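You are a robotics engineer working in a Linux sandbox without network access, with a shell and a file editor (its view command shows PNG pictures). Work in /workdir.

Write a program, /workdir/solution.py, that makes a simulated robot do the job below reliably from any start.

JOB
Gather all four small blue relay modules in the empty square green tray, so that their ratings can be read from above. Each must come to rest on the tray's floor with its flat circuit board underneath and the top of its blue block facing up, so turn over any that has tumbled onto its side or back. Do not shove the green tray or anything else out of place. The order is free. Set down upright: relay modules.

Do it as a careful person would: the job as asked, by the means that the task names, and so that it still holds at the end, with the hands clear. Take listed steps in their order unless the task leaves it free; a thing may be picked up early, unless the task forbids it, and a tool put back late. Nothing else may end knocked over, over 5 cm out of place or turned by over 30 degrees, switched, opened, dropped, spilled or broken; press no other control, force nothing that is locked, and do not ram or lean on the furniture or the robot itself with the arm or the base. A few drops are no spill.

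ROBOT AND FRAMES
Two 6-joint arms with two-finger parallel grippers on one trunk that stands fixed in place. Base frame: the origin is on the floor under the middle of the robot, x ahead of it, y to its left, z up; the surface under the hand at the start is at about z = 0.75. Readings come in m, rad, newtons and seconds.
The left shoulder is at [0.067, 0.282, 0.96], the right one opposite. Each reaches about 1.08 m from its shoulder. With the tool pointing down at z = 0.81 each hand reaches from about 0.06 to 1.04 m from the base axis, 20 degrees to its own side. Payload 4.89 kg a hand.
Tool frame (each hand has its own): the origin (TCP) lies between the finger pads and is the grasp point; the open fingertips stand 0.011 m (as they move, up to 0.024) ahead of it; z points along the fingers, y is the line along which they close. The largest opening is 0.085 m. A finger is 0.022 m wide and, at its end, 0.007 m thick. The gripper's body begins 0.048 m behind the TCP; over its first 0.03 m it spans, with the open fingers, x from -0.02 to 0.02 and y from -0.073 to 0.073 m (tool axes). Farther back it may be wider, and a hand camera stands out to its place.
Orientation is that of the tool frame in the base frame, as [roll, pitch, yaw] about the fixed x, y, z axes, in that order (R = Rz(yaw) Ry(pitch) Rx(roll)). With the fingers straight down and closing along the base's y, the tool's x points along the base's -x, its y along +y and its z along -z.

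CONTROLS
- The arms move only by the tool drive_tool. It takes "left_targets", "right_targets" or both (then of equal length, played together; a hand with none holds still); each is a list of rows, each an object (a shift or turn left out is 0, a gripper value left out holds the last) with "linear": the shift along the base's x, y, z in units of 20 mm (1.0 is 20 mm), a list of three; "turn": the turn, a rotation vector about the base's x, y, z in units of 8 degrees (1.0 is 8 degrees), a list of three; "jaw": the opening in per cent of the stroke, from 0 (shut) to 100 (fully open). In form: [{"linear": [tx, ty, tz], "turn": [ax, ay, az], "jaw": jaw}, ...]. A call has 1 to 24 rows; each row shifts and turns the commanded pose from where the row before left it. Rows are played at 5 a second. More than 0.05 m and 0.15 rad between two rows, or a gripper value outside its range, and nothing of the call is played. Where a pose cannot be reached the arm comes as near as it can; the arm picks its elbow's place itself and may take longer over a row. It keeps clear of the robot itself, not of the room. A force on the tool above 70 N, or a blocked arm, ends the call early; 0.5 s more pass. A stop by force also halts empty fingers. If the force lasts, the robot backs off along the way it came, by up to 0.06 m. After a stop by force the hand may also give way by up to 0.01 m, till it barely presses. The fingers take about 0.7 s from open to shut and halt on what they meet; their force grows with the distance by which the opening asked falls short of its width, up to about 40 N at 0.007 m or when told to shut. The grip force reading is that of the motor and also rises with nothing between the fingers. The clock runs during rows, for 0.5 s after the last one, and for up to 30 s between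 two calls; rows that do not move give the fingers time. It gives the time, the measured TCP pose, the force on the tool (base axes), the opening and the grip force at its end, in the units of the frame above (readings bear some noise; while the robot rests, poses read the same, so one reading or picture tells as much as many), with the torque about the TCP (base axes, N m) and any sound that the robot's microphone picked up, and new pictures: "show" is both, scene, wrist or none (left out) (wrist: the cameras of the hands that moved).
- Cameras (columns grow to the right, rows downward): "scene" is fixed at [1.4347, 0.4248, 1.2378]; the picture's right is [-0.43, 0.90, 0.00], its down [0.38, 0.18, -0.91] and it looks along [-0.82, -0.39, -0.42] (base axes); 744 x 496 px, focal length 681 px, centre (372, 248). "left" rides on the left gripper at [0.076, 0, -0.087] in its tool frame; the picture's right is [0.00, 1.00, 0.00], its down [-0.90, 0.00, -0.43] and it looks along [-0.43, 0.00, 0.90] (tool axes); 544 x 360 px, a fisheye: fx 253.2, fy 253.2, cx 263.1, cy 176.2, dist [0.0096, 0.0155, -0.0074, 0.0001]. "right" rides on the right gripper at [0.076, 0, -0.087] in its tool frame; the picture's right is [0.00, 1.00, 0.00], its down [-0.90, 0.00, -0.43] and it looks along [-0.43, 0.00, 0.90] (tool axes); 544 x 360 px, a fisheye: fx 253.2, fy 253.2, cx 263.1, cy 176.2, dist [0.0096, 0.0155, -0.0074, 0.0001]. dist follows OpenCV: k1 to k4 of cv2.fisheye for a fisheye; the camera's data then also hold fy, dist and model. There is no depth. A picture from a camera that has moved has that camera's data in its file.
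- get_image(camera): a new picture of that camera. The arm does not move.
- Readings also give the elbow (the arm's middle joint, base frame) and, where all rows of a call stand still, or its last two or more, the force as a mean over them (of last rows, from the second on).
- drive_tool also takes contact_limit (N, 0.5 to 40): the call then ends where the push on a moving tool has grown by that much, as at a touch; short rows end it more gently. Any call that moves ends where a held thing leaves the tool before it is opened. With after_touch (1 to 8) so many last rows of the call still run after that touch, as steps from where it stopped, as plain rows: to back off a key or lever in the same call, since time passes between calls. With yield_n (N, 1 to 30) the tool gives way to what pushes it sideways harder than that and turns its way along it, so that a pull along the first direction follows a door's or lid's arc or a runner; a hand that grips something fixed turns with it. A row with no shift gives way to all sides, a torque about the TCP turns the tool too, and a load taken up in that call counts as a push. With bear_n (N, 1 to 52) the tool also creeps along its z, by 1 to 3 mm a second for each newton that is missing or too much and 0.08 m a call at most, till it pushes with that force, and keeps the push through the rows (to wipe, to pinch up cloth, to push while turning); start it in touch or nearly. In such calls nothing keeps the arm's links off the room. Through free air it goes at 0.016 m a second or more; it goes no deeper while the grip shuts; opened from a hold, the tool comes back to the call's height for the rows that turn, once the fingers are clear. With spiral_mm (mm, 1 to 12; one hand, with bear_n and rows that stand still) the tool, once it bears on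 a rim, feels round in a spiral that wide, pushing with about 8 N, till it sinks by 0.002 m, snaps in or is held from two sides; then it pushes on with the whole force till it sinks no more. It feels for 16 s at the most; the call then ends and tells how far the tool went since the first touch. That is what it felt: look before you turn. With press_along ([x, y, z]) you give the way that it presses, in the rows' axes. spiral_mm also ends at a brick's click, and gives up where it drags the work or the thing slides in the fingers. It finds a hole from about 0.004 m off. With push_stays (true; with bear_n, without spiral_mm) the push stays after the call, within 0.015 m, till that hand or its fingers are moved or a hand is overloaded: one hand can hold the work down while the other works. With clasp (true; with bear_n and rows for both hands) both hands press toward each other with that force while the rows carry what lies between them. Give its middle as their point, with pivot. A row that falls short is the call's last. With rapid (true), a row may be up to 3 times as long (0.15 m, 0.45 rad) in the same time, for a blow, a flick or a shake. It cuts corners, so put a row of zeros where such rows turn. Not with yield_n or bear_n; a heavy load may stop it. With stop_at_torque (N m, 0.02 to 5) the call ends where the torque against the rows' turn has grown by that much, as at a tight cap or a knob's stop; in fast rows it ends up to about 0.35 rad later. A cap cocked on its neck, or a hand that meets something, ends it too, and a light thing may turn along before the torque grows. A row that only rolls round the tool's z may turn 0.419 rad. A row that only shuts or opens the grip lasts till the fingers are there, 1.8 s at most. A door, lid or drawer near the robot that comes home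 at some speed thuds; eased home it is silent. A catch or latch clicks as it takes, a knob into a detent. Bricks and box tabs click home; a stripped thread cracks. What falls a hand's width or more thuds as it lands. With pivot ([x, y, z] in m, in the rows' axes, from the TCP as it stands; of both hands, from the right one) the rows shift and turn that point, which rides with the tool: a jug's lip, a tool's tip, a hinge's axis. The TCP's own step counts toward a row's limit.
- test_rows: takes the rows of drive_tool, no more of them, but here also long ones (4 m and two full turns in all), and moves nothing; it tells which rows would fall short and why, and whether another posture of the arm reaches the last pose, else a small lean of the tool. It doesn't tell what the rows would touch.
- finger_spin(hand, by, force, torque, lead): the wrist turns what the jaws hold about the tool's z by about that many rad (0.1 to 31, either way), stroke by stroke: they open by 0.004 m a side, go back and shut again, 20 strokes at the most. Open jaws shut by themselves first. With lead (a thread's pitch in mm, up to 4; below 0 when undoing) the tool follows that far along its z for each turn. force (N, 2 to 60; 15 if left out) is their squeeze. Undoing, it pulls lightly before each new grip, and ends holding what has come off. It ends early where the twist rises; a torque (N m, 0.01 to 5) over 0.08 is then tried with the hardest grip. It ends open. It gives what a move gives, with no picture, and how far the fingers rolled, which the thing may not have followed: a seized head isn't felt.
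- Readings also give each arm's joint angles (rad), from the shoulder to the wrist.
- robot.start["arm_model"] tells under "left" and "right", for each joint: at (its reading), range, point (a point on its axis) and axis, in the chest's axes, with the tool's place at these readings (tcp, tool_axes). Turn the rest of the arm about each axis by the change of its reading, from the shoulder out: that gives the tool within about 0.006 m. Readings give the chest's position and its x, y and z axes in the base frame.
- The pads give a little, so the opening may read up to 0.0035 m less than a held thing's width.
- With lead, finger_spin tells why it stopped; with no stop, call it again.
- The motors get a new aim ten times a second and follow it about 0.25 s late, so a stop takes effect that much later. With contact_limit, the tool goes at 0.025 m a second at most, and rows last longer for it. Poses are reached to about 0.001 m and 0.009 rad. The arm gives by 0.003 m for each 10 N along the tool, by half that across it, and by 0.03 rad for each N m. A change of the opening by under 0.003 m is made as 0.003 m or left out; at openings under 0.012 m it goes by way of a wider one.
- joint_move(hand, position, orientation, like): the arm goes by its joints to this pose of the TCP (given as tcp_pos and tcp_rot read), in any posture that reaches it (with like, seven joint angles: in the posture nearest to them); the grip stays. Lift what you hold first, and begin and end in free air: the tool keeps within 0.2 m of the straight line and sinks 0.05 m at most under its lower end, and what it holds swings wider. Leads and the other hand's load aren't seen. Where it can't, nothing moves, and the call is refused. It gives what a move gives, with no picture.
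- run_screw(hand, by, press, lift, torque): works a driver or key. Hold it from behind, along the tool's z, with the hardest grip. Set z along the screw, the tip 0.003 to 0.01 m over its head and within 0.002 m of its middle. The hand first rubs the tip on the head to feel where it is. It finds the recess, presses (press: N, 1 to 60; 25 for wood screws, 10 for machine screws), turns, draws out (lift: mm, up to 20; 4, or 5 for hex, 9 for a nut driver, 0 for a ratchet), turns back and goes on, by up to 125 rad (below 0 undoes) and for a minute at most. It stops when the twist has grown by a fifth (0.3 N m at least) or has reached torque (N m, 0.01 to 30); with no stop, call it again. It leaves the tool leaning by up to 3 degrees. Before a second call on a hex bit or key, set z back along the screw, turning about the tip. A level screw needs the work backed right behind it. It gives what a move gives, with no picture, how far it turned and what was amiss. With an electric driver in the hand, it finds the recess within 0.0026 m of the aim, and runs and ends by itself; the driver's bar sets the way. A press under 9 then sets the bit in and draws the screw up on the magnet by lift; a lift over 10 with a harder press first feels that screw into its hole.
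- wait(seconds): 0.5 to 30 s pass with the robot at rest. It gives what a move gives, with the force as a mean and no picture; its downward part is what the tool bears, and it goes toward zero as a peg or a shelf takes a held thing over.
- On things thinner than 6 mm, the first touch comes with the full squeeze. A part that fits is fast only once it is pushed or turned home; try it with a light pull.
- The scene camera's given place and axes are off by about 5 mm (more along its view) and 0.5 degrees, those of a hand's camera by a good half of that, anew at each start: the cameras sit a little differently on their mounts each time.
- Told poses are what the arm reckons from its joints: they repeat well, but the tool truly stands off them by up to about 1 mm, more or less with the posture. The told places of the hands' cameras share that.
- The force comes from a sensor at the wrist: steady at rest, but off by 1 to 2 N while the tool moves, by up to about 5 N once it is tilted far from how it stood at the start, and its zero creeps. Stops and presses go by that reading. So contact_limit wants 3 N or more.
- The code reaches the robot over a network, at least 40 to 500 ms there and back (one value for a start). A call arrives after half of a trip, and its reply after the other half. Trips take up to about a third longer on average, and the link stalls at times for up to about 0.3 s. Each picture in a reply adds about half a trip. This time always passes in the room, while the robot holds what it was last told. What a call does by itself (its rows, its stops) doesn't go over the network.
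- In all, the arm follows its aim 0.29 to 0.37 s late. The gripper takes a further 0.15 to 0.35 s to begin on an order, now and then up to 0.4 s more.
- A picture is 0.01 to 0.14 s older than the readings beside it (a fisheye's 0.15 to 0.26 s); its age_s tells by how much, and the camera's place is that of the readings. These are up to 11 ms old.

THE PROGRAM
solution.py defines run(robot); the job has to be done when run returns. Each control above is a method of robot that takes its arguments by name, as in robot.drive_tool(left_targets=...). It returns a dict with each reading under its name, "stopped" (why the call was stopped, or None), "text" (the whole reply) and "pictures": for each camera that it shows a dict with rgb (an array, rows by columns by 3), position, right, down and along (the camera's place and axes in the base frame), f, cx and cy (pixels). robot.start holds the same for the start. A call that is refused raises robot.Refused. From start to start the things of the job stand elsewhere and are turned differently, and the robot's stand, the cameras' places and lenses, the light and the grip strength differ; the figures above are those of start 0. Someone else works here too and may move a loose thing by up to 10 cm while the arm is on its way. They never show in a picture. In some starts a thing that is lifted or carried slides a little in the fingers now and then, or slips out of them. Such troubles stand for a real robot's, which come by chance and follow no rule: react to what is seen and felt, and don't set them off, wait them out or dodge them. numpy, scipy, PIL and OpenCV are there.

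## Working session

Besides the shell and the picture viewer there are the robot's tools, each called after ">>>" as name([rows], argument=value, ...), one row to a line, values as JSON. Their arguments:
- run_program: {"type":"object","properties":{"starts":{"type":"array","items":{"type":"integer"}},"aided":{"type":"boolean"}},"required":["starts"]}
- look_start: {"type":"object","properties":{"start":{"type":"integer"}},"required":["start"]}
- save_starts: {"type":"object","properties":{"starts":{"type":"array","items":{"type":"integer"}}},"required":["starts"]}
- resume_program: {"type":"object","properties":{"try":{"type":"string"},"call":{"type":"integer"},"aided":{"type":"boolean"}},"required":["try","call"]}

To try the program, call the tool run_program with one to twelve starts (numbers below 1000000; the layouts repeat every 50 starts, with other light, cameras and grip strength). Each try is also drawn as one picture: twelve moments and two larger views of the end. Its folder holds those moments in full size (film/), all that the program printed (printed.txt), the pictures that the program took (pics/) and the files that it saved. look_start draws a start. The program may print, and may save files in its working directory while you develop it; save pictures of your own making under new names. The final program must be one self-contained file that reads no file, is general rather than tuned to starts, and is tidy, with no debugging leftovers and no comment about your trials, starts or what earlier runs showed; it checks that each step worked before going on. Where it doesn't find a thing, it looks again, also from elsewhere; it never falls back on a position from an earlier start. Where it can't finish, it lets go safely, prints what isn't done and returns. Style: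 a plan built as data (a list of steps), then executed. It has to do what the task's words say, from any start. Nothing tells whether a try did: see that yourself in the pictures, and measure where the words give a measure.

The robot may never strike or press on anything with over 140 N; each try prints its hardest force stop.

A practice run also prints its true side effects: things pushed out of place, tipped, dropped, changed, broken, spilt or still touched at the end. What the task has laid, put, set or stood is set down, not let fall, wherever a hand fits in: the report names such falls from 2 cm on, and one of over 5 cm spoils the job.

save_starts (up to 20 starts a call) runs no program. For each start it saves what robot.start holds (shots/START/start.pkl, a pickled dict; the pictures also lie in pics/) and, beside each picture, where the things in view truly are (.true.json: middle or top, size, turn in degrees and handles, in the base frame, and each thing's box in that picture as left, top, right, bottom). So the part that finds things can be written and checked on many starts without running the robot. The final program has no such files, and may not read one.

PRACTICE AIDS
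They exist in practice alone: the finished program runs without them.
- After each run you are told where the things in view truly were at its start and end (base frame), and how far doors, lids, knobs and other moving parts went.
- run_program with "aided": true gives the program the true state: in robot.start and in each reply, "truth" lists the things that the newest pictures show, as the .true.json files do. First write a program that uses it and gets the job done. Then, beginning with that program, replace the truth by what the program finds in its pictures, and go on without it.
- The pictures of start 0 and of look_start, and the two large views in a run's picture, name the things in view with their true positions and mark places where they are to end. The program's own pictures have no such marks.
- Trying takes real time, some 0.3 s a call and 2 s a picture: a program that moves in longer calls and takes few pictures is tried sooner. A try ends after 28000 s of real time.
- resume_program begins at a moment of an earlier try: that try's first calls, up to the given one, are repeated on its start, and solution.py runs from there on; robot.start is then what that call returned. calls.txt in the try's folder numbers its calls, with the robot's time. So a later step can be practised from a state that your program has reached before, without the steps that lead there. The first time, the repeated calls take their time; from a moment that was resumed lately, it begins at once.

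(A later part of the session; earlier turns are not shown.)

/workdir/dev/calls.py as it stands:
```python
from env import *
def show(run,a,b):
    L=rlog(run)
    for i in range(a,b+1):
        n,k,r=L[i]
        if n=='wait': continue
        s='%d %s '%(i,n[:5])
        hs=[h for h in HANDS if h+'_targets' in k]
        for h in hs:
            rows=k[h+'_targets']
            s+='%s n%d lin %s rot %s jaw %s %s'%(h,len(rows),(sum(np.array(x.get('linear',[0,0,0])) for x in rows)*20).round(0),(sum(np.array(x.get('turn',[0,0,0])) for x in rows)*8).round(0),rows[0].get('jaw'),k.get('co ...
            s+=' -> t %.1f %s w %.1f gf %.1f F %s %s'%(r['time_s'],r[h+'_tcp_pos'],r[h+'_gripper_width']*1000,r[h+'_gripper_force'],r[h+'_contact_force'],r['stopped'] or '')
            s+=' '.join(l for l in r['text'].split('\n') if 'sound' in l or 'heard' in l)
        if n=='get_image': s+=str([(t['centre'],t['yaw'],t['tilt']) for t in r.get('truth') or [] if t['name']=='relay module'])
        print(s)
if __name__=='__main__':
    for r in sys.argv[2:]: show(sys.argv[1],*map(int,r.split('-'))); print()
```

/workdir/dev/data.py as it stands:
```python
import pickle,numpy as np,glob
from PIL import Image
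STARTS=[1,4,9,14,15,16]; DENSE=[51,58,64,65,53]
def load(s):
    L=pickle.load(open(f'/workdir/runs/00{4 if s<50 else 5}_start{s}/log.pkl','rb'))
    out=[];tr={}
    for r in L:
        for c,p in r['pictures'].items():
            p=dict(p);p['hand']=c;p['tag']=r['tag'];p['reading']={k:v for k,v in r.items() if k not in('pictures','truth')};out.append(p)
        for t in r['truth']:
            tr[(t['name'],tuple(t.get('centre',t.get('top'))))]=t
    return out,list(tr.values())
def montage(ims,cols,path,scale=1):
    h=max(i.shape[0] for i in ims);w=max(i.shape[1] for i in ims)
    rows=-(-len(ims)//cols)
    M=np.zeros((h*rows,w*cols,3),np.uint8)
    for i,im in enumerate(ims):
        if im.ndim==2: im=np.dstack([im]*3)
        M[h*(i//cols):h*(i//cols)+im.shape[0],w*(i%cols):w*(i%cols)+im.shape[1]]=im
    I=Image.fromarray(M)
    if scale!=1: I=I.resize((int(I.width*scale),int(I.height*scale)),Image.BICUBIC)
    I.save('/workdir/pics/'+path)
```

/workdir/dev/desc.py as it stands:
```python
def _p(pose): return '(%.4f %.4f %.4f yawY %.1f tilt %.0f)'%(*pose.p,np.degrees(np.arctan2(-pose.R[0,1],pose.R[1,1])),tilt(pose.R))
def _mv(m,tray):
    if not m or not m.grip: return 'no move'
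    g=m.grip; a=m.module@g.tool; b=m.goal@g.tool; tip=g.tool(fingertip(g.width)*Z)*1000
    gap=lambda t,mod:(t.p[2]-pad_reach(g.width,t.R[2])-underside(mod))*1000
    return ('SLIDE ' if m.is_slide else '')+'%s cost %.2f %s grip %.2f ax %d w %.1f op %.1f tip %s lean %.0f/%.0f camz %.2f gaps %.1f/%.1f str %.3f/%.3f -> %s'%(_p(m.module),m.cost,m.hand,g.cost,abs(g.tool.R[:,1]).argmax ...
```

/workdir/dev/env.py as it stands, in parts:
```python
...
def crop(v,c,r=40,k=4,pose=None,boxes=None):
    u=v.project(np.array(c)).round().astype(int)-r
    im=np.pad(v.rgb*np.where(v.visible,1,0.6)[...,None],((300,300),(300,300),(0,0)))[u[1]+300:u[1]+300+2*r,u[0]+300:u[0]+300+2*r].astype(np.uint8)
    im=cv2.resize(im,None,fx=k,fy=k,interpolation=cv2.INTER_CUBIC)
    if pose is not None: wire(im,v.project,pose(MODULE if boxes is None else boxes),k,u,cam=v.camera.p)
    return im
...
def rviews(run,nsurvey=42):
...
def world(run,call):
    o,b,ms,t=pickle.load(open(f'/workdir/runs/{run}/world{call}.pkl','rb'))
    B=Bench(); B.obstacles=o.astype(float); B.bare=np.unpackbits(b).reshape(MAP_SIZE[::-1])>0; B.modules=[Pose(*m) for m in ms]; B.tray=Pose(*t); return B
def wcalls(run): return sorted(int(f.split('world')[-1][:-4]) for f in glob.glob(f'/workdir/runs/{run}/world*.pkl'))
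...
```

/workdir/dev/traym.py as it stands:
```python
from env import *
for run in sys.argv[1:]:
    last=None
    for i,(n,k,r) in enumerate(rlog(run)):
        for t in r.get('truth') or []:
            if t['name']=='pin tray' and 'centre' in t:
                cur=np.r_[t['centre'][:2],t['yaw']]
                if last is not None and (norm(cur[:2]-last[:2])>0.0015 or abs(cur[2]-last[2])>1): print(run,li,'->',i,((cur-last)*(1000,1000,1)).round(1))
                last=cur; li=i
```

>>> run_program(starts=[320,322,323,324,327,331], aided=true)

```text
start 320: the program ran to its end; ended at 1104 s after 548 calls; force stops 0; side effects: none; picture: runs/035_start320/film.png
truly, at the start (base frame, m): relay module middle [0.841, -0.247, 0.762], turned -51.0 degrees; pin tray top [0.665, 0.142, 0.752], turned -135.0 degrees; relay module middle [0.586, 0.001, 0.759], turned 154.0 degrees; relay module middle [0.986, 0.371, 0.759], turned 25.0 degrees; relay module middle [0.627, -0.02, 0.759], turned 61.0 degrees; fuse carrier middle [0.637, -0.213, 0.813], turned -135.0 degrees; pulse dial middle [0.604, -0.165, 0.805], turned to -60.0 degrees (shut -120.0, open 120.0); fire button middle [0.628, -0.129, 0.797], slid to -0.0 (shut 0.0, open 0.002); driver power plug middle [0.726, -0.126, 0.817], turned -135.0 degrees; auto switch middle [0.652, -0.104, 0.8], turned to 8.0 degrees (shut 8.0, open -8.0); arm switch middle [0.677, -0.08, 0.8], turned to 8.0 degrees (shut 8.0, open -8.0); coil driver middle [0.654, -0.145, 0.781], turned -135.0 degrees; pliers handle middle [0.607, -0.303, 0.755], turned to 0.0 degrees (shut 0.0, open 30.0); usb cable middle [0.661, -0.354, 0.782]; long-nose pliers middle [0.575, -0.315, 0.755], turned 139.0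 degrees; power lead middle [0.748, -0.057, 0.788]
truly, at the end (base frame, m): relay module middle [0.669, 0.174, 0.761], turned -45.0 degrees; pin tray top [0.665, 0.144, 0.752], turned -135.0 degrees; relay module middle [0.708, 0.138, 0.761], turned -47.0 degrees; relay module middle [0.638, 0.143, 0.761], turned 135.0 degrees; relay module middle [0.663, 0.117, 0.761], turned -45.0 degrees; coil lead middle [0.483, -0.566, 0.796]; steel ball middle [0.514, -0.614, 0.798], turned -135.0 degrees; taped coil middle [0.517, -0.59, 0.789], turned -98.0 degrees; speckled track curve middle [0.554, -0.724, 0.787], turned -135.0 degrees; sensor wire middle [0.46, -0.393, 0.754]; sensor wire middle [0.468, -0.393, 0.755]; charcoal track curve middle [0.596, -0.471, 0.783], turned -135.0 degrees; coil lead middle [0.489, -0.38, 0.754]; coil lead middle [0.478, -0.373, 0.752]; jumper wire middle [0.669, -0.622, 0.799]; usb plug middle [0.634, -0.53, 0.759], turned 5.0 degrees
truly, parts that move: pulse dial turns from -120 (shut) to 120 (open) degrees: -60 at the start, -60 to -60 on the way, -60 at the end; fire button slides from 0 (shut) to 2 (open) mm: -0 at the start, -0 to -0 on the way, -0 at the end; auto switch turns from 8 (shut) to -8 (open) degrees: 8 at the start, 8 to 8 on the way, 8 at the end; arm switch turns from 8 (shut) to -8 (open) degrees: 8 at the start, 8 to 8 on the way, 8 at the end; pliers handle turns from 0 (shut) to 30 (open) degrees: 0 at the start, 0 to 0 on the way, 0 at the end; volts dial turns from -120 (shut) to 120 (open) degrees: 0 at the start, 0 to 0 on the way, 0 at the end; supply power switch turns from 8 (shut) to -8 (open) degrees: 8 at the start, 8 to 8 on the way, 8 at the end; front long box flap turns from 0 (shut) to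 190 (open) degrees: 229 at the start, 229 to 229 on the way, 229 at the end
centre_over_tray: test drop
centre_over_tray: test drop
centre_over_tray: test drop
All four relay modules stand upright in the tray.

start 322: the program ran to its end; ended at 1068 s after 569 calls; force stops 0; side effects: none; picture: runs/035_start322/film.png
truly, at the start (base frame, m): relay module middle [0.77, -0.247, 0.762], turned -51.0 degrees; pin tray top [0.594, 0.142, 0.752], turned -135.0 degrees; relay module middle [0.536, 0.011, 0.758], turned -139.0 degrees; relay module middle [0.624, 0.231, 0.759], turned -175.0 degrees; relay module middle [0.392, 0.099, 0.759], turned -78.0 degrees; fuse carrier middle [0.566, -0.213, 0.813], turned -135.0 degrees; driver power plug middle [0.656, -0.126, 0.817], turned -135.0 degrees; pulse dial middle [0.533, -0.165, 0.805], turned to -60.0 degrees (shut -120.0, open 120.0); usb cable middle [0.59, -0.354, 0.782]; sensor wire middle [0.662, -0.357, 0.773]; sensor wire middle [0.658, -0.359, 0.773]; fire button middle [0.557, -0.129, 0.797], slid to -0.0 (shut 0.0, open 0.002); auto switch middle [0.582, -0.104, 0.8], turned to 8.0 degrees (shut 8.0, open -8.0); coil driver middle [0.583, -0.145, 0.781], turned -135.0 degrees; paper clip middle [0.72, -0.237, 0.75], turned -135.0 degrees; arm switch middle [0.606, -0.08, 0.8], turned to 8.0 degrees (shut 8.0, open -8.0)
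truly, at the end (base frame, m): relay module middle [0.628, 0.141, 0.761], turned -46.0 degrees; pin tray top [0.599, 0.139, 0.752], turned -136.0 degrees; relay module middle [0.598, 0.11, 0.761], turned -46.0 degrees; relay module middle [0.563, 0.152, 0.761], turned -49.0 degrees; relay module middle [0.605, 0.168, 0.761], turned -47.0 degrees; steel ball middle [0.443, -0.614, 0.798], turned -135.0 degrees; taped coil middle [0.447, -0.59, 0.789], turned -98.0 degrees; sensor wire middle [0.511, -0.611, 0.792]; sensor wire middle [0.51, -0.624, 0.791]; speckled track curve middle [0.483, -0.724, 0.787], turned -135.0 degrees; jumper wire middle [0.586, -0.605, 0.796]; charcoal track curve middle [0.525, -0.471, 0.783], turned -135.0 degrees; jumper wire middle [0.598, -0.622, 0.799]; jumper wire middle [0.601, -0.61, 0.791]; usb plug middle [0.563, -0.53, 0.759], turned 5.0 degrees; controller board middle [0.568, -0.583, 0.757], turned 5.0 degrees
truly, parts that move: pulse dial turns from -120 (shut) to 120 (open) degrees: -60 at the start, -60 to -60 on the way, -60 at the end; fire button slides from 0 (shut) to 2 (open) mm: -0 at the start, -0 to -0 on the way, -0 at the end; auto switch turns from 8 (shut) to -8 (open) degrees: 8 at the start, 8 to 8 on the way, 8 at the end; arm switch turns from 8 (shut) to -8 (open) degrees: 8 at the start, 8 to 8 on the way, 8 at the end; pliers handle turns from 0 (shut) to 30 (open) degrees: 0 at the start, 0 to 0 on the way, 0 at the end; volts dial turns from -120 (shut) to 120 (open) degrees: 0 at the start, 0 to 0 on the way, 0 at the end; supply power switch turns from 8 (shut) to -8 (open) degrees: 8 at the start, 8 to 8 on the way, 8 at the end; front long box flap turns from 0 (shut) to 190 (open) degrees: 229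 at the start, 229 to 229 on the way, 229 at the end
travel: the module slipped out of the fingers
centre_over_tray: test drop
centre_over_tray: test drop
centre_over_tray: test drop
All four relay modules stand upright in the tray.

start 323: the program ran to its end; ended at 1337 s after 831 calls; force stops 0; side effects: none; picture: runs/035_start323/film.png
truly, at the start (base frame, m): relay module middle [0.77, -0.247, 0.762], turned -51.0 degrees; pin tray top [0.594, 0.142, 0.752], turned -135.0 degrees; relay module middle [0.536, 0.011, 0.758], turned -139.0 degrees; relay module middle [0.529, 0.192, 0.759], turned 167.0 degrees; relay module middle [0.433, -0.044, 0.759], turned 172.0 degrees; fuse carrier middle [0.566, -0.213, 0.813], turned -135.0 degrees; driver power plug middle [0.656, -0.126, 0.817], turned -135.0 degrees; pulse dial middle [0.533, -0.165, 0.805], turned to -60.0 degrees (shut -120.0, open 120.0); usb cable middle [0.59, -0.354, 0.782]; pin tray middle [0.594, 0.142, 0.76], turned -135.0 degrees; sensor wire middle [0.662, -0.357, 0.773]; sensor wire middle [0.658, -0.359, 0.773]; fire button middle [0.557, -0.129, 0.797], slid to -0.0 (shut 0.0, open 0.002); auto switch middle [0.582, -0.104, 0.8], turned to 8.0 degrees (shut 8.0, open -8.0); volts dial middle [0.751, 0.035, 0.805], turned to 0.0 degrees (shut -120.0, open 120.0); coil lead middle [0.645, -0.473, 0.818]
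truly, at the end (base frame, m): relay module middle [0.617, 0.138, 0.761], turned -45.0 degrees; pin tray top [0.587, 0.136, 0.752], turned -136.0 degrees; relay module middle [0.584, 0.106, 0.761], turned 134.0 degrees; relay module middle [0.561, 0.134, 0.761], turned 135.0 degrees; relay module middle [0.591, 0.163, 0.761], turned 134.0 degrees; steel ball middle [0.443, -0.614, 0.798], turned -135.0 degrees; taped coil middle [0.447, -0.59, 0.789], turned -98.0 degrees; speckled track curve middle [0.483, -0.724, 0.787], turned -135.0 degrees; jumper wire middle [0.586, -0.605, 0.796]; charcoal track curve middle [0.525, -0.471, 0.783], turned -135.0 degrees; jumper wire middle [0.598, -0.622, 0.799]; jumper wire middle [0.601, -0.61, 0.791]; usb plug middle [0.563, -0.53, 0.759], turned 5.0 degrees; controller board middle [0.568, -0.583, 0.757], turned 5.0 degrees; sensor wire middle [0.39, -0.393, 0.754]; sensor wire middle [0.398, -0.393, 0.755]
truly, parts that move: pulse dial turns from -120 (shut) to 120 (open) degrees: -60 at the start, -60 to -60 on the way, -60 at the end; fire button slides from 0 (shut) to 2 (open) mm: -0 at the start, -0 to -0 on the way, -0 at the end; auto switch turns from 8 (shut) to -8 (open) degrees: 8 at the start, 8 to 8 on the way, 8 at the end; volts dial turns from -120 (shut) to 120 (open) degrees: 0 at the start, 0 to 0 on the way, 0 at the end; arm switch turns from 8 (shut) to -8 (open) degrees: 8 at the start, 8 to 8 on the way, 8 at the end; pliers handle turns from 0 (shut) to 30 (open) degrees: 0 at the start, 0 to 0 on the way, 0 at the end; supply power switch turns from 8 (shut) to -8 (open) degrees: 8 at the start, 8 to 8 on the way, 8 at the end; front long box flap turns from 0 (shut) to 190 (open) degrees: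 229 at the start, 229 to 229 on the way, 229 at the end
centre_over_tray: test drop
centre_over_tray: test drop
centre_over_tray: test drop
All four relay modules stand upright in the tray.

start 324: the program ran to its end; ended at 1399 s after 673 calls; force stops 0; side effects: none; picture: runs/035_start324/film.png
truly, at the start (base frame, m): relay module middle [0.841, -0.248, 0.762], turned -51.0 degrees; pin tray top [0.665, 0.141, 0.752], turned -135.0 degrees; relay module middle [0.587, 0.006, 0.758], turned 152.0 degrees; relay module middle [0.722, 0.08, 0.759], turned -127.0 degrees; relay module middle [0.574, -0.096, 0.759], turned 141.0 degrees; fuse carrier middle [0.637, -0.213, 0.813], turned -135.0 degrees; usb cable middle [0.661, -0.354, 0.782]; driver power plug middle [0.726, -0.127, 0.817], turned -135.0 degrees; sensor wire middle [0.732, -0.357, 0.773]; sensor wire middle [0.729, -0.359, 0.773]; pulse dial middle [0.604, -0.165, 0.805], turned to -60.0 degrees (shut -120.0, open 120.0); coil lead middle [0.715, -0.473, 0.818]; bright copper coil middle [0.722, -0.434, 0.789], turned -11.0 degrees; pin tray middle [0.665, 0.141, 0.76], turned -135.0 degrees; two-pin connector middle [0.642, -0.346, 0.752], turned -136.0 degrees; pliers handle middle [0.607, -0.303, 0.755], turned to 0.0 degrees (shut 0.0, open 30.0)
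truly, at the end (base frame, m): relay module middle [0.667, 0.17, 0.761], turned 135.0 degrees; pin tray top [0.664, 0.141, 0.752], turned -135.0 degrees; relay module middle [0.697, 0.147, 0.761], turned 135.0 degrees; relay module middle [0.637, 0.139, 0.761], turned 134.0 degrees; relay module middle [0.666, 0.118, 0.761], turned 135.0 degrees; coil lead middle [0.483, -0.566, 0.796]; steel ball middle [0.514, -0.614, 0.798], turned -135.0 degrees; taped coil middle [0.517, -0.59, 0.789], turned -98.0 degrees; speckled track curve middle [0.554, -0.724, 0.787], turned -135.0 degrees; sensor wire middle [0.46, -0.393, 0.754]; sensor wire middle [0.468, -0.393, 0.755]; charcoal track curve middle [0.596, -0.471, 0.783], turned -135.0 degrees; coil lead middle [0.489, -0.38, 0.754]; jumper wire middle [0.656, -0.605, 0.796]; coil lead middle [0.478, -0.373, 0.752]; jumper wire middle [0.669, -0.622, 0.799]
truly, parts that move: pulse dial turns from -120 (shut) to 120 (open) degrees: -60 at the start, -60 to -60 on the way, -60 at the end; pliers handle turns from 0 (shut) to 30 (open) degrees: 0 at the start, 0 to 0 on the way, 0 at the end; fire button slides from 0 (shut) to 2 (open) mm: -0 at the start, -0 to -0 on the way, -0 at the end; auto switch turns from 8 (shut) to -8 (open) degrees: 8 at the start, 8 to 8 on the way, 8 at the end; arm switch turns from 8 (shut) to -8 (open) degrees: 8 at the start, 8 to 8 on the way, 8 at the end; volts dial turns from -120 (shut) to 120 (open) degrees: 0 at the start, 0 to 0 on the way, 0 at the end; supply power switch turns from 8 (shut) to -8 (open) degrees: 8 at the start, 8 to 8 on the way, 8 at the end; front long box flap turns from 0 (shut) to 190 (open) degrees: 229 at the start, 229 to 229 on the way, 229 at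 the end
travel: the module slipped out of the fingers
travel: the module slipped out of the fingers
centre_over_tray: test drop
travel: the module slipped out of the fingers
centre_over_tray: test drop
centre_over_tray: test drop
travel: the module slipped out of the fingers
travel: the module slipped out of the fingers
travel: the module slipped out of the fingers
All four relay modules stand upright in the tray.

start 327: the program ran to its end; ended at 927 s after 568 calls; force stops 0; side effects: none; picture: runs/035_start327/film.png
truly, at the start (base frame, m): relay module middle [0.841, -0.248, 0.762], turned -51.0 degrees; pin tray top [0.665, 0.141, 0.752], turned -135.0 degrees; relay module middle [0.606, 0.011, 0.758], turned -139.0 degrees; relay module middle [0.787, 0.148, 0.759], turned 87.0 degrees; relay module middle [0.462, 0.073, 0.759], turned -55.0 degrees; pulse dial middle [0.604, -0.165, 0.805], turned to -60.0 degrees (shut -120.0, open 120.0); fuse carrier middle [0.637, -0.213, 0.813], turned -135.0 degrees; fire button middle [0.628, -0.129, 0.797], slid to -0.0 (shut 0.0, open 0.002); auto switch middle [0.652, -0.104, 0.8], turned to 8.0 degrees (shut 8.0, open -8.0); coil driver middle [0.654, -0.145, 0.781], turned -135.0 degrees; arm switch middle [0.677, -0.08, 0.8], turned to 8.0 degrees (shut 8.0, open -8.0); driver power plug middle [0.726, -0.127, 0.817], turned -135.0 degrees; pin tray middle [0.665, 0.141, 0.76], turned -135.0 degrees; pliers handle middle [0.607, -0.303, 0.755], turned to 0.0 degrees (shut 0.0, open 30.0); long-nose pliers middle [0.575, -0.315, 0.755], turned 139.0 degrees; usb cable middle [0.661, -0.354, 0.782]
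truly, at the end (base frame, m): relay module middle [0.666, 0.164, 0.761], turned 136.0 degrees; pin tray top [0.664, 0.138, 0.752], turned -134.0 degrees; relay module middle [0.635, 0.133, 0.761], turned 136.0 degrees; relay module middle [0.662, 0.107, 0.761], turned -44.0 degrees; relay module middle [0.691, 0.141, 0.761], turned -44.0 degrees; coil lead middle [0.483, -0.566, 0.796]; steel ball middle [0.514, -0.614, 0.798], turned -135.0 degrees; taped coil middle [0.517, -0.59, 0.789], turned -98.0 degrees; sensor wire middle [0.581, -0.611, 0.792]; sensor wire middle [0.581, -0.624, 0.791]; speckled track curve middle [0.554, -0.724, 0.787], turned -135.0 degrees; sensor wire middle [0.46, -0.393, 0.754]; sensor wire middle [0.468, -0.393, 0.755]; charcoal track curve middle [0.596, -0.471, 0.783], turned -135.0 degrees; coil lead middle [0.489, -0.38, 0.754]; jumper wire middle [0.656, -0.605, 0.796]
truly, parts that move: pulse dial turns from -120 (shut) to 120 (open) degrees: -60 at the start, -60 to -60 on the way, -60 at the end; fire button slides from 0 (shut) to 2 (open) mm: -0 at the start, -0 to -0 on the way, -0 at the end; auto switch turns from 8 (shut) to -8 (open) degrees: 8 at the start, 8 to 8 on the way, 8 at the end; arm switch turns from 8 (shut) to -8 (open) degrees: 8 at the start, 8 to 8 on the way, 8 at the end; pliers handle turns from 0 (shut) to 30 (open) degrees: 0 at the start, 0 to 0 on the way, 0 at the end; volts dial turns from -120 (shut) to 120 (open) degrees: 0 at the start, 0 to 0 on the way, 0 at the end; supply power switch turns from 8 (shut) to -8 (open) degrees: 8 at the start, 8 to 8 on the way, 8 at the end; front long box flap turns from 0 (shut) to 190 (open) degrees: 229 at the start, 229 to 229 on the way, 229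 at the end
centre_over_tray: test drop
centre_over_tray: test drop
centre_over_tray: test drop
centre_over_module: the module doesn't show where it was
All four relay modules stand upright in the tray.

start 331: the program ran to its end; ended at 941 s after 585 calls; force stops 0; side effects: none; picture: runs/035_start331/film.png
truly, at the start (base frame, m): relay module middle [0.841, -0.248, 0.762], turned -51.0 degrees; pin tray top [0.665, 0.141, 0.752], turned -135.0 degrees; relay module middle [0.606, 0.011, 0.758], turned -139.0 degrees; relay module middle [0.951, 0.39, 0.759], turned -162.0 degrees; relay module middle [0.517, 0.163, 0.759], turned -101.0 degrees; pin tray middle [0.665, 0.141, 0.76], turned -135.0 degrees; taped coil middle [0.517, -0.59, 0.789], turned -98.0 degrees; sensor wire middle [0.581, -0.611, 0.792]; sensor wire middle [0.581, -0.624, 0.791]; speckled track curve middle [0.554, -0.724, 0.787], turned -135.0 degrees; charcoal track curve middle [0.596, -0.471, 0.783], turned -135.0 degrees; jumper wire middle [0.656, -0.605, 0.796]; jumper wire middle [0.669, -0.622, 0.799]; sensor wire middle [0.46, -0.393, 0.754]; sensor wire middle [0.468, -0.393, 0.755]; jumper wire middle [0.672, -0.61, 0.791]
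truly, at the end (base frame, m): relay module middle [0.66, 0.112, 0.761], turned 133.0 degrees; pin tray top [0.663, 0.141, 0.752], turned -137.0 degrees; relay module middle [0.658, 0.184, 0.761], turned 131.0 degrees; relay module middle [0.693, 0.142, 0.761], turned 134.0 degrees; relay module middle [0.636, 0.138, 0.761], turned -47.0 degrees; coil lead middle [0.483, -0.566, 0.796]; steel ball middle [0.514, -0.614, 0.798], turned -135.0 degrees; taped coil middle [0.517, -0.59, 0.789], turned -98.0 degrees; sensor wire middle [0.581, -0.611, 0.792]; sensor wire middle [0.581, -0.624, 0.791]; speckled track curve middle [0.554, -0.724, 0.787], turned -135.0 degrees; sensor wire middle [0.46, -0.393, 0.754]; sensor wire middle [0.468, -0.393, 0.755]; charcoal track curve middle [0.596, -0.471, 0.783], turned -135.0 degrees; coil lead middle [0.489, -0.38, 0.754]; jumper wire middle [0.656, -0.605, 0.796]
truly, parts that move: pulse dial turns from -120 (shut) to 120 (open) degrees: -60 at the start, -60 to -60 on the way, -60 at the end; fire button slides from 0 (shut) to 2 (open) mm: -0 at the start, -0 to -0 on the way, -0 at the end; auto switch turns from 8 (shut) to -8 (open) degrees: 8 at the start, 8 to 8 on the way, 8 at the end; arm switch turns from 8 (shut) to -8 (open) degrees: 8 at the start, 8 to 8 on the way, 8 at the end; pliers handle turns from 0 (shut) to 30 (open) degrees: 0 at the start, 0 to 0 on the way, 0 at the end; volts dial turns from -120 (shut) to 120 (open) degrees: 0 at the start, 0 to 0 on the way, 0 at the end; supply power switch turns from 8 (shut) to -8 (open) degrees: 8 at the start, 8 to 8 on the way, 8 at the end; front long box flap turns from 0 (shut) to 190 (open) degrees: 229 at the start, 229 to 229 on the way, 229 at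 the end
centre_over_tray: test drop
centre_over_tray: test drop
centre_over_module: the module doesn't show where it was
centre_over_tray: test drop
All four relay modules stand upright in the tray.
```

```bash
cd /workdir; for d in runs/035_*; do echo $d; grep -E 'MOVE|DROP|!!' $d/notes.txt | grep -v 'test drop' | sed -E 's/ grip .* lean/ lean/; s/ camz.*->/ ->/' | awk '{k=$4$5$6$7; print}' | grep -A3 DROP | cut -c1-150; done
```

```text
runs/035_start320
 119   189 DROP 0
 134   207 MOVE (0.5857 0.0017 0.7583 yawY -26.7 tilt 180) cost -5.25 left lean 33/53 -> (0.4950 -0.1250 0.7581 yawY 60.0 tilt 94)
 146   239 MOVE (0.5851 0.0030 0.7583 yawY -26.7 tilt 180) cost -5.25 left lean 33/53 -> (0.4950 -0.1250 0.7581 yawY 60.0 tilt 94)
 178   311 MOVE (0.9859 0.3701 0.7587 yawY 24.2 tilt 0) cost -4.39 left lean 15/15 -> (-0.0180 0.0222 0.0107 yawY 180.0 tilt 0)
--
 208   396 DROP 1
 223   415 MOVE SLIDE (0.6221 0.1477 0.7607 yawY 124.3 tilt 0) cost 10.24 left lean 5/5 -> (-0.0306 -0.0179 0.0107 yawY 169.1 tilt 0)
 252   480 MOVE (0.6277 0.1511 0.7607 yawY 124.9 tilt 0) cost 6.73 left lean 0/0 -> (0.7050 0.2500 0.7587 yawY 180.0 tilt 0)
 283   556 MOVE SLIDE (0.6585 0.1828 0.7601 yawY 138.2 tilt 94) cost -2.14 left lean 6/6 -> (-0.0316 0.0017 0.0101 yawY -176.8 tilt 94)
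--
 478   954 DROP 2
 493   973 MOVE (0.8406 -0.2474 0.7617 yawY -50.3 tilt 0) cost -1.21 right lean 5/5 -> (-0.0180 0.0242 0.0107 yawY -0.0 tilt 0)
 510  1012 MOVE (0.8407 -0.2468 0.7621 yawY -50.9 tilt 0) cost -1.21 right lean 5/5 -> (-0.0180 0.0242 0.0107 yawY -0.0 tilt 0)
runs/035_start322
 159   258 DROP 0
 174   275 MOVE (0.7707 -0.2488 0.7611 yawY -51.4 tilt 0) cost -3.24 right lean 10/10 -> (0.0180 -0.0222 0.0107 yawY -0.0 tilt 0)
 190   311 MOVE (0.7708 -0.2485 0.7614 yawY -50.7 tilt 0) cost -3.24 right lean 10/10 -> (0.0180 -0.0222 0.0107 yawY -0.0 tilt 0)
 209   362 DROP 1
 225   381 MOVE (0.5350 0.0093 0.7581 yawY 41.3 tilt 94) cost -2.62 left lean 57/37 -> (0.6750 0.2950 0.7587 yawY 180.0 tilt 0)
 242   425 MOVE (0.5348 0.0118 0.7581 yawY 40.1 tilt 94) cost -2.58 left lean 57/37 -> (0.6750 0.2950 0.7587 yawY 180.0 tilt 0)
 277   500 MOVE (0.6737 0.2956 0.7587 yawY 180.0 tilt 0) cost -5.31 left lean 0/0 -> (0.0180 0.0222 0.0107 yawY 180.0 tilt 0)
 295   551 DROP 2
 311   570 MOVE (0.6102 0.0946 0.7607 yawY -45.7 tilt 0) cost 7.51 left lean 5/5 -> (0.6750 0.2950 0.7587 yawY -0.0 tilt 0)
 342   642 MOVE SLIDE (0.6409 0.1316 0.7601 yawY 129.9 tilt 94) cost -1.44 left lean 6/6 -> (0.0329 0.0012 0.0101 yawY 176.2 tilt 94)
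 380   702 MOVE (0.6230 0.1182 0.7601 yawY 130.0 tilt 94) cost -4.56 left lean 42/52 -> (0.7350 0.3550 0.7587 yawY -60.0 tilt 0)
runs/035_start323
 119   158 DROP 0
 135   174 MOVE SLIDE (0.5551 0.1538 0.7601 yawY 135.3 tilt 94) cost 2.96 left lean 6/6 -> (-0.0364 0.0009 0.0101 yawY -179.4 tilt 94)
 173   237 MOVE (0.5586 0.1594 0.7601 yawY 135.7 tilt 94) cost -5.29 left lean 37/57 -> (0.6450 0.2650 0.7587 yawY 90.0 tilt 0)
 210   303 MOVE (0.6444 0.2614 0.7587 yawY 89.3 tilt 0) cost -5.40 left lean 0/0 -> (0.0180 -0.0222 0.0107 yawY 180.0 tilt 0)
--
 281   435 DROP 1
 296   450 MOVE SLIDE (0.5528 0.1469 0.7601 yawY 138.9 tilt 94) cost 2.09 left lean 6/6 -> (-0.0322 -0.0006 0.0101 yawY -175.2 tilt 94)
 328   504 MOVE (0.5544 0.1484 0.7601 yawY 138.6 tilt 94) cost -4.78 left lean 37/57 -> (0.6450 0.2650 0.7587 yawY 90.0 tilt 0)
 365   569 MOVE (0.6440 0.2613 0.7587 yawY 89.2 tilt 0) cost -5.41 left lean 5/5 -> (-0.0180 -0.0222 0.0107 yawY 180.0 tilt 0)
--
 485   786 DROP 2
 601   939 MOVE (0.5848 0.1072 0.7607 yawY 134.0 tilt 0) cost -2.51 left lean 0/0 -> (0.6750 0.2200 0.7587 yawY 90.0 tilt 0)
 634  1003 MOVE SLIDE (0.6315 0.1317 0.7601 yawY 131.0 tilt 94) cost -2.69 left lean 5/5 -> (0.0330 0.0008 0.0101 yawY 177.4 tilt 94)
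 674  1058 MOVE (0.6189 0.1209 0.7601 yawY 130.3 tilt 94) cost -4.04 left lean 52/42 -> (0.6150 0.2800 0.7587 yawY -0.0 tilt 0)
runs/035_start324
 171   310 DROP 0
 186   330 MOVE (0.8406 -0.2497 0.7604 yawY -50.2 tilt 0) cost -1.71 right lean 10/10 -> (0.0180 -0.0222 0.0107 yawY -0.0 tilt 0)
 200   368 MOVE (0.5743 -0.0979 0.7587 yawY 140.0 tilt 0) cost -1.00 right lean 0/0 -> (0.0180 -0.0222 0.0107 yawY 180.0 tilt 0)
 214   403 MOVE (0.8418 -0.2471 0.7612 yawY -51.0 tilt 0) cost -0.98 right lean 5/5 -> (0.0180 -0.0222 0.0107 yawY -0.0 tilt 0)
--
 264   523 DROP 1
 279   543 MOVE (0.8268 -0.3125 0.7583 yawY -88.8 tilt 180) cost 0.28 right lean 33/53 -> (0.4950 -0.1850 0.7581 yawY -90.0 tilt 94)
 293   581 MOVE (0.8273 -0.3126 0.7583 yawY -88.7 tilt 180) cost 0.28 right lean 33/53 -> (0.4950 -0.1850 0.7581 yawY -90.0 tilt 94)
 326   663 MOVE (0.4953 -0.1916 0.7581 yawY -90.8 tilt 94) cost -1.62 right lean 57/37 -> (0.4950 -0.1850 0.7587 yawY 30.0 tilt 0)
--
 377   799 DROP 2
 392   819 MOVE (0.6580 0.1816 0.7607 yawY 137.6 tilt 0) cost -1.03 left lean 5/5 -> (-0.0180 0.0222 0.0107 yawY 180.0 tilt 0)
 428   906 MOVE SLIDE (0.6694 0.1019 0.7607 yawY 134.5 tilt 0) cost 1.07 left lean 5/5 -> (0.0324 -0.0087 0.0107 yawY 179.7 tilt 0)
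 462   975 MOVE (0.6792 0.1110 0.7607 yawY 134.6 tilt 0) cost -2.13 left lean 0/0 -> (0.0180 -0.0142 0.0107 yawY 180.0 tilt 0)
runs/035_start327
 120   154 DROP 0
 135   168 MOVE (0.8414 -0.2467 0.7613 yawY -50.7 tilt 0) cost -3.57 right lean 10/10 -> (0.0180 -0.0222 0.0107 yawY -0.0 tilt 0)
 153   205 MOVE (0.8411 -0.2471 0.7614 yawY -50.9 tilt 0) cost -3.63 right lean 10/10 -> (0.0180 -0.0222 0.0107 yawY -0.0 tilt 0)
 171   252 DROP 1
 186   268 MOVE (0.6689 0.0990 0.7687 yawY -27.8 tilt 27) cost -3.20 left lean 26/8 -> (0.7650 0.2800 0.7587 yawY -0.0 tilt 0)
 221   331 MOVE (0.7670 0.2769 0.7587 yawY 0.0 tilt 0) cost -5.25 left lean 0/0 -> (-0.0180 0.0222 0.0107 yawY 180.0 tilt 0)
 256   396 MOVE (0.7867 0.1488 0.7587 yawY 86.6 tilt 0) cost -3.50 left lean 0/0 -> (0.0180 -0.0222 0.0107 yawY 180.0 tilt 0)
--
 285   460 DROP 2
 300   474 MOVE SLIDE (0.6714 0.0957 0.7601 yawY 136.8 tilt 94) cost -1.18 left lean 5/5 -> (0.0316 0.0016 0.0101 yawY -179.4 tilt 94)
 342   538 MOVE (0.6864 0.1164 0.7601 yawY 135.4 tilt 94) cost -7.01 left lean 42/52 -> (0.7650 0.2800 0.7587 yawY -90.0 tilt 0)
 374   597 MOVE (0.7667 0.2771 0.7587 yawY -88.8 tilt 0) cost -5.31 left lean 0/0 -> (0.0180 -0.0222 0.0107 yawY -0.0 tilt 0)
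runs/035_start331
 118   159 DROP 0
 133   174 MOVE SLIDE (0.6217 0.1460 0.7601 yawY -41.8 tilt 94) cost -2.09 left lean 6/6 -> (-0.0318 -0.0024 0.0101 yawY 4.1 tilt 94)
 175   236 MOVE (0.6350 0.1608 0.7601 yawY -41.6 tilt 94) cost -6.64 left lean 52/42 -> (0.7200 0.2650 0.7587 yawY -90.0 tilt 0)
 206   289 MOVE (0.7197 0.2654 0.7587 yawY -89.9 tilt 0) cost -5.36 left lean 0/0 -> (-0.0180 -0.0222 0.0107 yawY -0.0 tilt 0)
--
 274   415 DROP 1
 290   431 MOVE SLIDE (0.6971 0.1355 0.7601 yawY -49.2 tilt 94) cost -2.50 left lean 5/5 -> (0.0249 -0.0004 0.0101 yawY -2.2 tilt 94)
 329   490 MOVE (0.6810 0.1252 0.7601 yawY -49.8 tilt 94) cost -5.87 left lean 52/42 -> (0.7200 0.2650 0.7587 yawY 120.0 tilt 0)
 366   564 MOVE (0.7190 0.2655 0.7587 yawY 120.1 tilt 0) cost -5.31 left lean 0/0 -> (0.0180 0.0222 0.0107 yawY 180.0 tilt 0)
--
 511   811 DROP 2
 527   828 MOVE (0.8414 -0.2488 0.7606 yawY -51.0 tilt 0) cost -1.68 right lean 5/5 -> (0.0180 -0.0222 0.0107 yawY 180.0 tilt 0)
 542   860 MOVE (0.8405 -0.2479 0.7614 yawY -51.0 tilt 0) cost -1.32 right lean 10/10 -> (0.0180 -0.0222 0.0107 yawY 180.0 tilt 0)
```

```bash
cd /workdir/dev; OMP_NUM_THREADS=1 python calls.py 035_start323 141-160 302-315 | cut -c1-175 | sed 's/drive left //; s/rot \[[^]]*\]//'; OMP_NUM_THREADS=1 python traym.py 035_start323; awk '$1>=485 && $1<=601' ../runs/035_start323/notes.txt | cut -c1-170
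cat > t54.py <<'E'
from env import *
run='035_start323'; V,_=rviews(run); ims=[]
for c in (135,296,501):
    B=world(run,max(k for k in wcalls(run) if k<=c)); W=[v for v in V if v.call<=c][-4:]
    ims.append(np.hstack([crop(v,B.tray.p,r=75,k=2) for v in W]))
cv2.imwrite('/workdir/pics/b.png',np.vstack(ims)[...,::-1])
E
OMP_NUM_THREADS=1 python t54.py
```

```text
141 n1 lin [0 0 0]  jaw 84.77403524252885  -> t 193.7 [0.3801, 0.5881, 1.0199] w 72.6 gf 0.1 F [-0.1, -0.9, 0.1] 
142 n14 lin [ 208. -415.  -50.]  jaw None  -> t 197.3 [0.5875, 0.1736, 0.9702] w 72.6 gf 0.1 F [-0.1, -0.7, 0.6] 
143 n2 lin [  0.   0. -45.]  jaw None  -> t 198.4 [0.5876, 0.1742, 0.9251] w 72.6 gf 0.1 F [0.8, -0.7, 0.5] 
144 n24 lin [  0.  -0. -94.]  jaw None 4.0 -> t 203.9 [0.5881, 0.1738, 0.8316] w 72.6 gf 0.1 F [-0.2, -0.4, 0.6] 
145 n5 lin [ -0.  -0. -20.]  jaw None 4.0 -> t 205.6 [0.588, 0.174, 0.8114] w 72.6 gf 0.0 F [0.0, -0.7, 0.0] 
147 get_i [([0.77, -0.247, 0.762], -51.0, 0), ([0.536, 0.011, 0.758], -139.0, 94), ([0.529, 0.192, 0.759], 167.0, 0), ([0.554, 0.154, 0.76], -45.0, 94)]
148 n1 lin [-3.  1.  0.]  jaw None  -> t 207.8 [0.5851, 0.1745, 0.8112] w 72.6 gf 0.1 F [0.7, -0.7, 0.4] 
149 n12 lin [  0.   0. -28.]  jaw None 4.0 -> t 210.8 [0.5851, 0.1747, 0.784] w 72.6 gf 0.2 F [0.2, -0.6, 1.1] 
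150 n1 lin [-2. -2.  0.]  jaw None  -> t 211.7 [0.5829, 0.1728, 0.7842] w 72.6 gf 0.0 F [0.6, -0.3, -0.2] 
151 n7 lin [  0.  -0. -10.]  jaw None 4.0 -> t 213.5 [0.5832, 0.1731, 0.7792] w 72.6 gf 0.3 F [0.5, -0.8, 1.2] stopped in row 6 (left hand): the fo
152 n1 lin [0 0 0]  jaw 80.70588235294116  -> t 215.0 [0.5838, 0.1731, 0.7799] w 69.9 gf 3.5 F [0.6, -0.3, 4.4] 
153 n1 lin [1. 1. 0.]  jaw None  -> t 215.9 [0.5843, 0.1734, 0.7801] w 69.5 gf 2.0 F [-0.5, -1.2, 3.7] 
154 n1 lin [0 0 0]  jaw 77.05882352941177  -> t 217.4 [0.585, 0.1737, 0.7811] w 67.3 gf 3.2 F [0.2, -0.6, 4.8] 
155 n1 lin [1. 1. 0.]  jaw None  -> t 218.2 [0.5856, 0.1755, 0.7811] w 66.9 gf 2.6 F [-0.4, -1.8, 3.9] 
156 n1 lin [0 0 0]  jaw 74.0  -> t 219.7 [0.5856, 0.1754, 0.7814] w 65.7 gf 4.4 F [0.4, -0.7, 3.6] 
157 n1 lin [0 0 0]  jaw 84.35294117647058  -> t 221.0 [0.5858, 0.1756, 0.7797] w 71.4 gf 0.1 F [-0.1, -0.7, 0.5] 
158 n4 lin [ 0.  0. 28.]  jaw None  -> t 222.5 [0.5854, 0.1754, 0.8078] w 71.4 gf 0.1 F [0.1, -1.0, -0.4] 
159 n4 lin [  0.   0. 148.]  jaw None  -> t 224.1 [0.5857, 0.176, 0.9555] w 71.4 gf 0.1 F [0.2, -1.6, -0.1] 
160 n1 lin [0 0 0]  jaw 99.99999999999999  -> t 225.3 [0.5856, 0.1759, 0.9559] w 85.1 gf 0.1 F [0.5, -1.2, -0.2] 

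302 n5 lin [ -0.  -0. -20.]  jaw None 4.0 -> t 474.4 [0.5852, 0.1686, 0.8115] w 73.3 gf 0.1 F [0.2, -0.1, 1.0] 
304 get_i [([0.77, -0.247, 0.762], -51.0, 0), ([0.536, 0.011, 0.758], -139.0, 94), ([0.554, 0.151, 0.76], -40.0, 94), ([0.588, 0.113, 0.761], 134.0, 0)]
305 n1 lin [ 2.  1. -0.]  jaw None  -> t 476.6 [0.5868, 0.1696, 0.8114] w 73.3 gf 0.0 F [0.0, -0.5, 0.3] 
306 n12 lin [  0.   0. -28.]  jaw None 4.0 -> t 479.7 [0.5871, 0.1695, 0.784] w 73.3 gf 0.0 F [0.5, -0.8, 0.7] 
307 n1 lin [-2. -2.  0.]  jaw None  -> t 480.6 [0.5848, 0.1674, 0.7841] w 73.3 gf 0.1 F [0.7, -0.1, 0.4] 
308 n7 lin [  0.   0. -10.]  jaw None 4.0 -> t 482.5 [0.5853, 0.1678, 0.779] w 73.7 gf 0.4 F [0.6, -0.4, 1.4] stopped in row 6 (left hand): the for
309 n1 lin [0 0 0]  jaw 81.99999999999999  -> t 483.9 [0.5855, 0.1678, 0.7796] w 70.7 gf 3.3 F [0.8, -0.3, 5.5] 
310 n1 lin [1. 1. 0.]  jaw None  -> t 484.8 [0.5863, 0.1682, 0.7797] w 70.3 gf 1.9 F [-0.5, -0.8, 3.7] 
311 n1 lin [0 0 0]  jaw 78.0  -> t 486.3 [0.5865, 0.1682, 0.7805] w 68.4 gf 4.4 F [0.7, 0.3, 5.1] 
312 n1 lin [0 0 0]  jaw 87.52941176470588  -> t 488.0 [0.5864, 0.1684, 0.7809] w 75.2 gf 0.0 F [0.5, -0.4, 0.5] 
313 n4 lin [ 0.  0. 28.]  jaw None  -> t 489.5 [0.5864, 0.1686, 0.8071] w 75.2 gf 0.2 F [0.6, -0.1, -0.7] 
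314 n4 lin [  0.   0. 147.]  jaw None  -> t 491.0 [0.5857, 0.1692, 0.9545] w 75.2 gf 0.0 F [0.3, -0.2, -0.5] 
315 n1 lin [0 0 0]  jaw 99.99999999999999  -> t 492.3 [0.5859, 0.1691, 0.9545] w 85.1 gf 0.1 F [0.6, -0.4, -0.4] 

035_start323 645 -> 646 [-1. -2.  0.]
 485   786 DROP 2
 501   804    track tray d [-1.3 -0.3  0. ] 1.4deg m 0.99 (0.5875 0.1353 0.7500 yawY 43.6 tilt 0)
 501   804    module_at (0.5846 0.1069 0.7607 yawY 133.8 tilt 0) m 0.94 err [-1.4 -3.1 -0.3] yaw 134 tilt 0
 501   804    module_at (0.5603 0.1332 0.7607 yawY 133.2 tilt 0) m 0.91 err [-1.7 -3.8 -0.3] yaw 134 tilt 0
 501   804    module_at (0.6334 0.1323 0.7610 yawY 125.4 tilt 27) m 0.00 err [ 0.4 -2.7  1. ] yaw -50 tilt 94
 501   804    module_at (0.7452 -0.0012 0.7822 yawY -171.0 tilt 76) m 0.44 err [ 112.2 -136.2   22.2] yaw -50 tilt 94
 501   804    module_at (0.7227 0.0034 0.8256 yawY 135.9 tilt 101) m 0.47 err [  89.7 -131.6   65.6] yaw -50 tilt 94
 501   804    module_at (0.7736 0.0518 0.8214 yawY -44.6 tilt 94) m 0.47 err [140.6 -83.2  61.4] yaw -50 tilt 94
 501   804    module_at (0.7673 0.0496 0.8247 yawY 140.3 tilt 89) m 0.49 err [134.3 -85.4  64.7] yaw -50 tilt 94
 501   804    module_at (0.7205 0.0041 0.8275 yawY -169.0 tilt 81) m 0.46 err [  87.5 -130.9   67.5] yaw -50 tilt 94
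 501   804    module_at (0.7745 0.0584 0.8298 yawY 133.8 tilt 49) m 0.46 err [141.5 -76.6  69.8] yaw -50 tilt 94
 501   804    module_at none
 501   804    module_at none
 501   804    module_at none
 501   804 inspect left tcp [0.5496 0.2073 0.9391] w 85.0 F [0.7, -0.7, 0.4] 
 586   891    track tray d [0.  0.7 0. ] 1.4deg m 0.99 (0.5884 0.1351 0.7500 yawY 43.6 tilt 0)
 586   891    module_at (0.6322 0.1307 0.7601 yawY 130.8 tilt 94) m 0.79 err [-0.8 -4.3  0.1] yaw -50 tilt 94
 586   891    module_at (0.7685 -0.2485 0.7610 yawY -51.0 tilt 0) m 0.87 err [-1.5 -1.5 -1. ] yaw -51 tilt 0
 601   939    track tray d [-1.5  0.   0. ] 1.4deg m 0.99 (0.5879 0.1357 0.7500 yawY 43.6 tilt 0)
 601   939    module_at (0.5848 0.1072 0.7607 yawY 134.0 tilt 0) m 0.95 err [-1.2 -2.8 -0.3] yaw 134 tilt 0
 601   939    module_at (0.5605 0.1334 0.7607 yawY 133.1 tilt 0) m 0.95 err [-1.5 -3.6 -0.3] yaw 134 tilt 0
 601   939    module_at (0.6315 0.1317 0.7601 yawY 131.0 tilt 94) m 0.82 err [-1.5 -3.3  0.1] yaw -50 tilt 94
 601   939 inspect left tcp [0.5513 0.2079 0.8899] w 85.0 F [1.4, -0.1, 0.4] 
 601   939 MOVE (0.5848 0.1072 0.7607 yawY 134.0 tilt 0) cost -2.51 left grip 0.92 ax 0 w 15.0 op 22.0 tip [ 0.   3.  -2.5] lean 0/0 camz 0.00 gaps 6.2/6.2 str 0.499/0.53
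```

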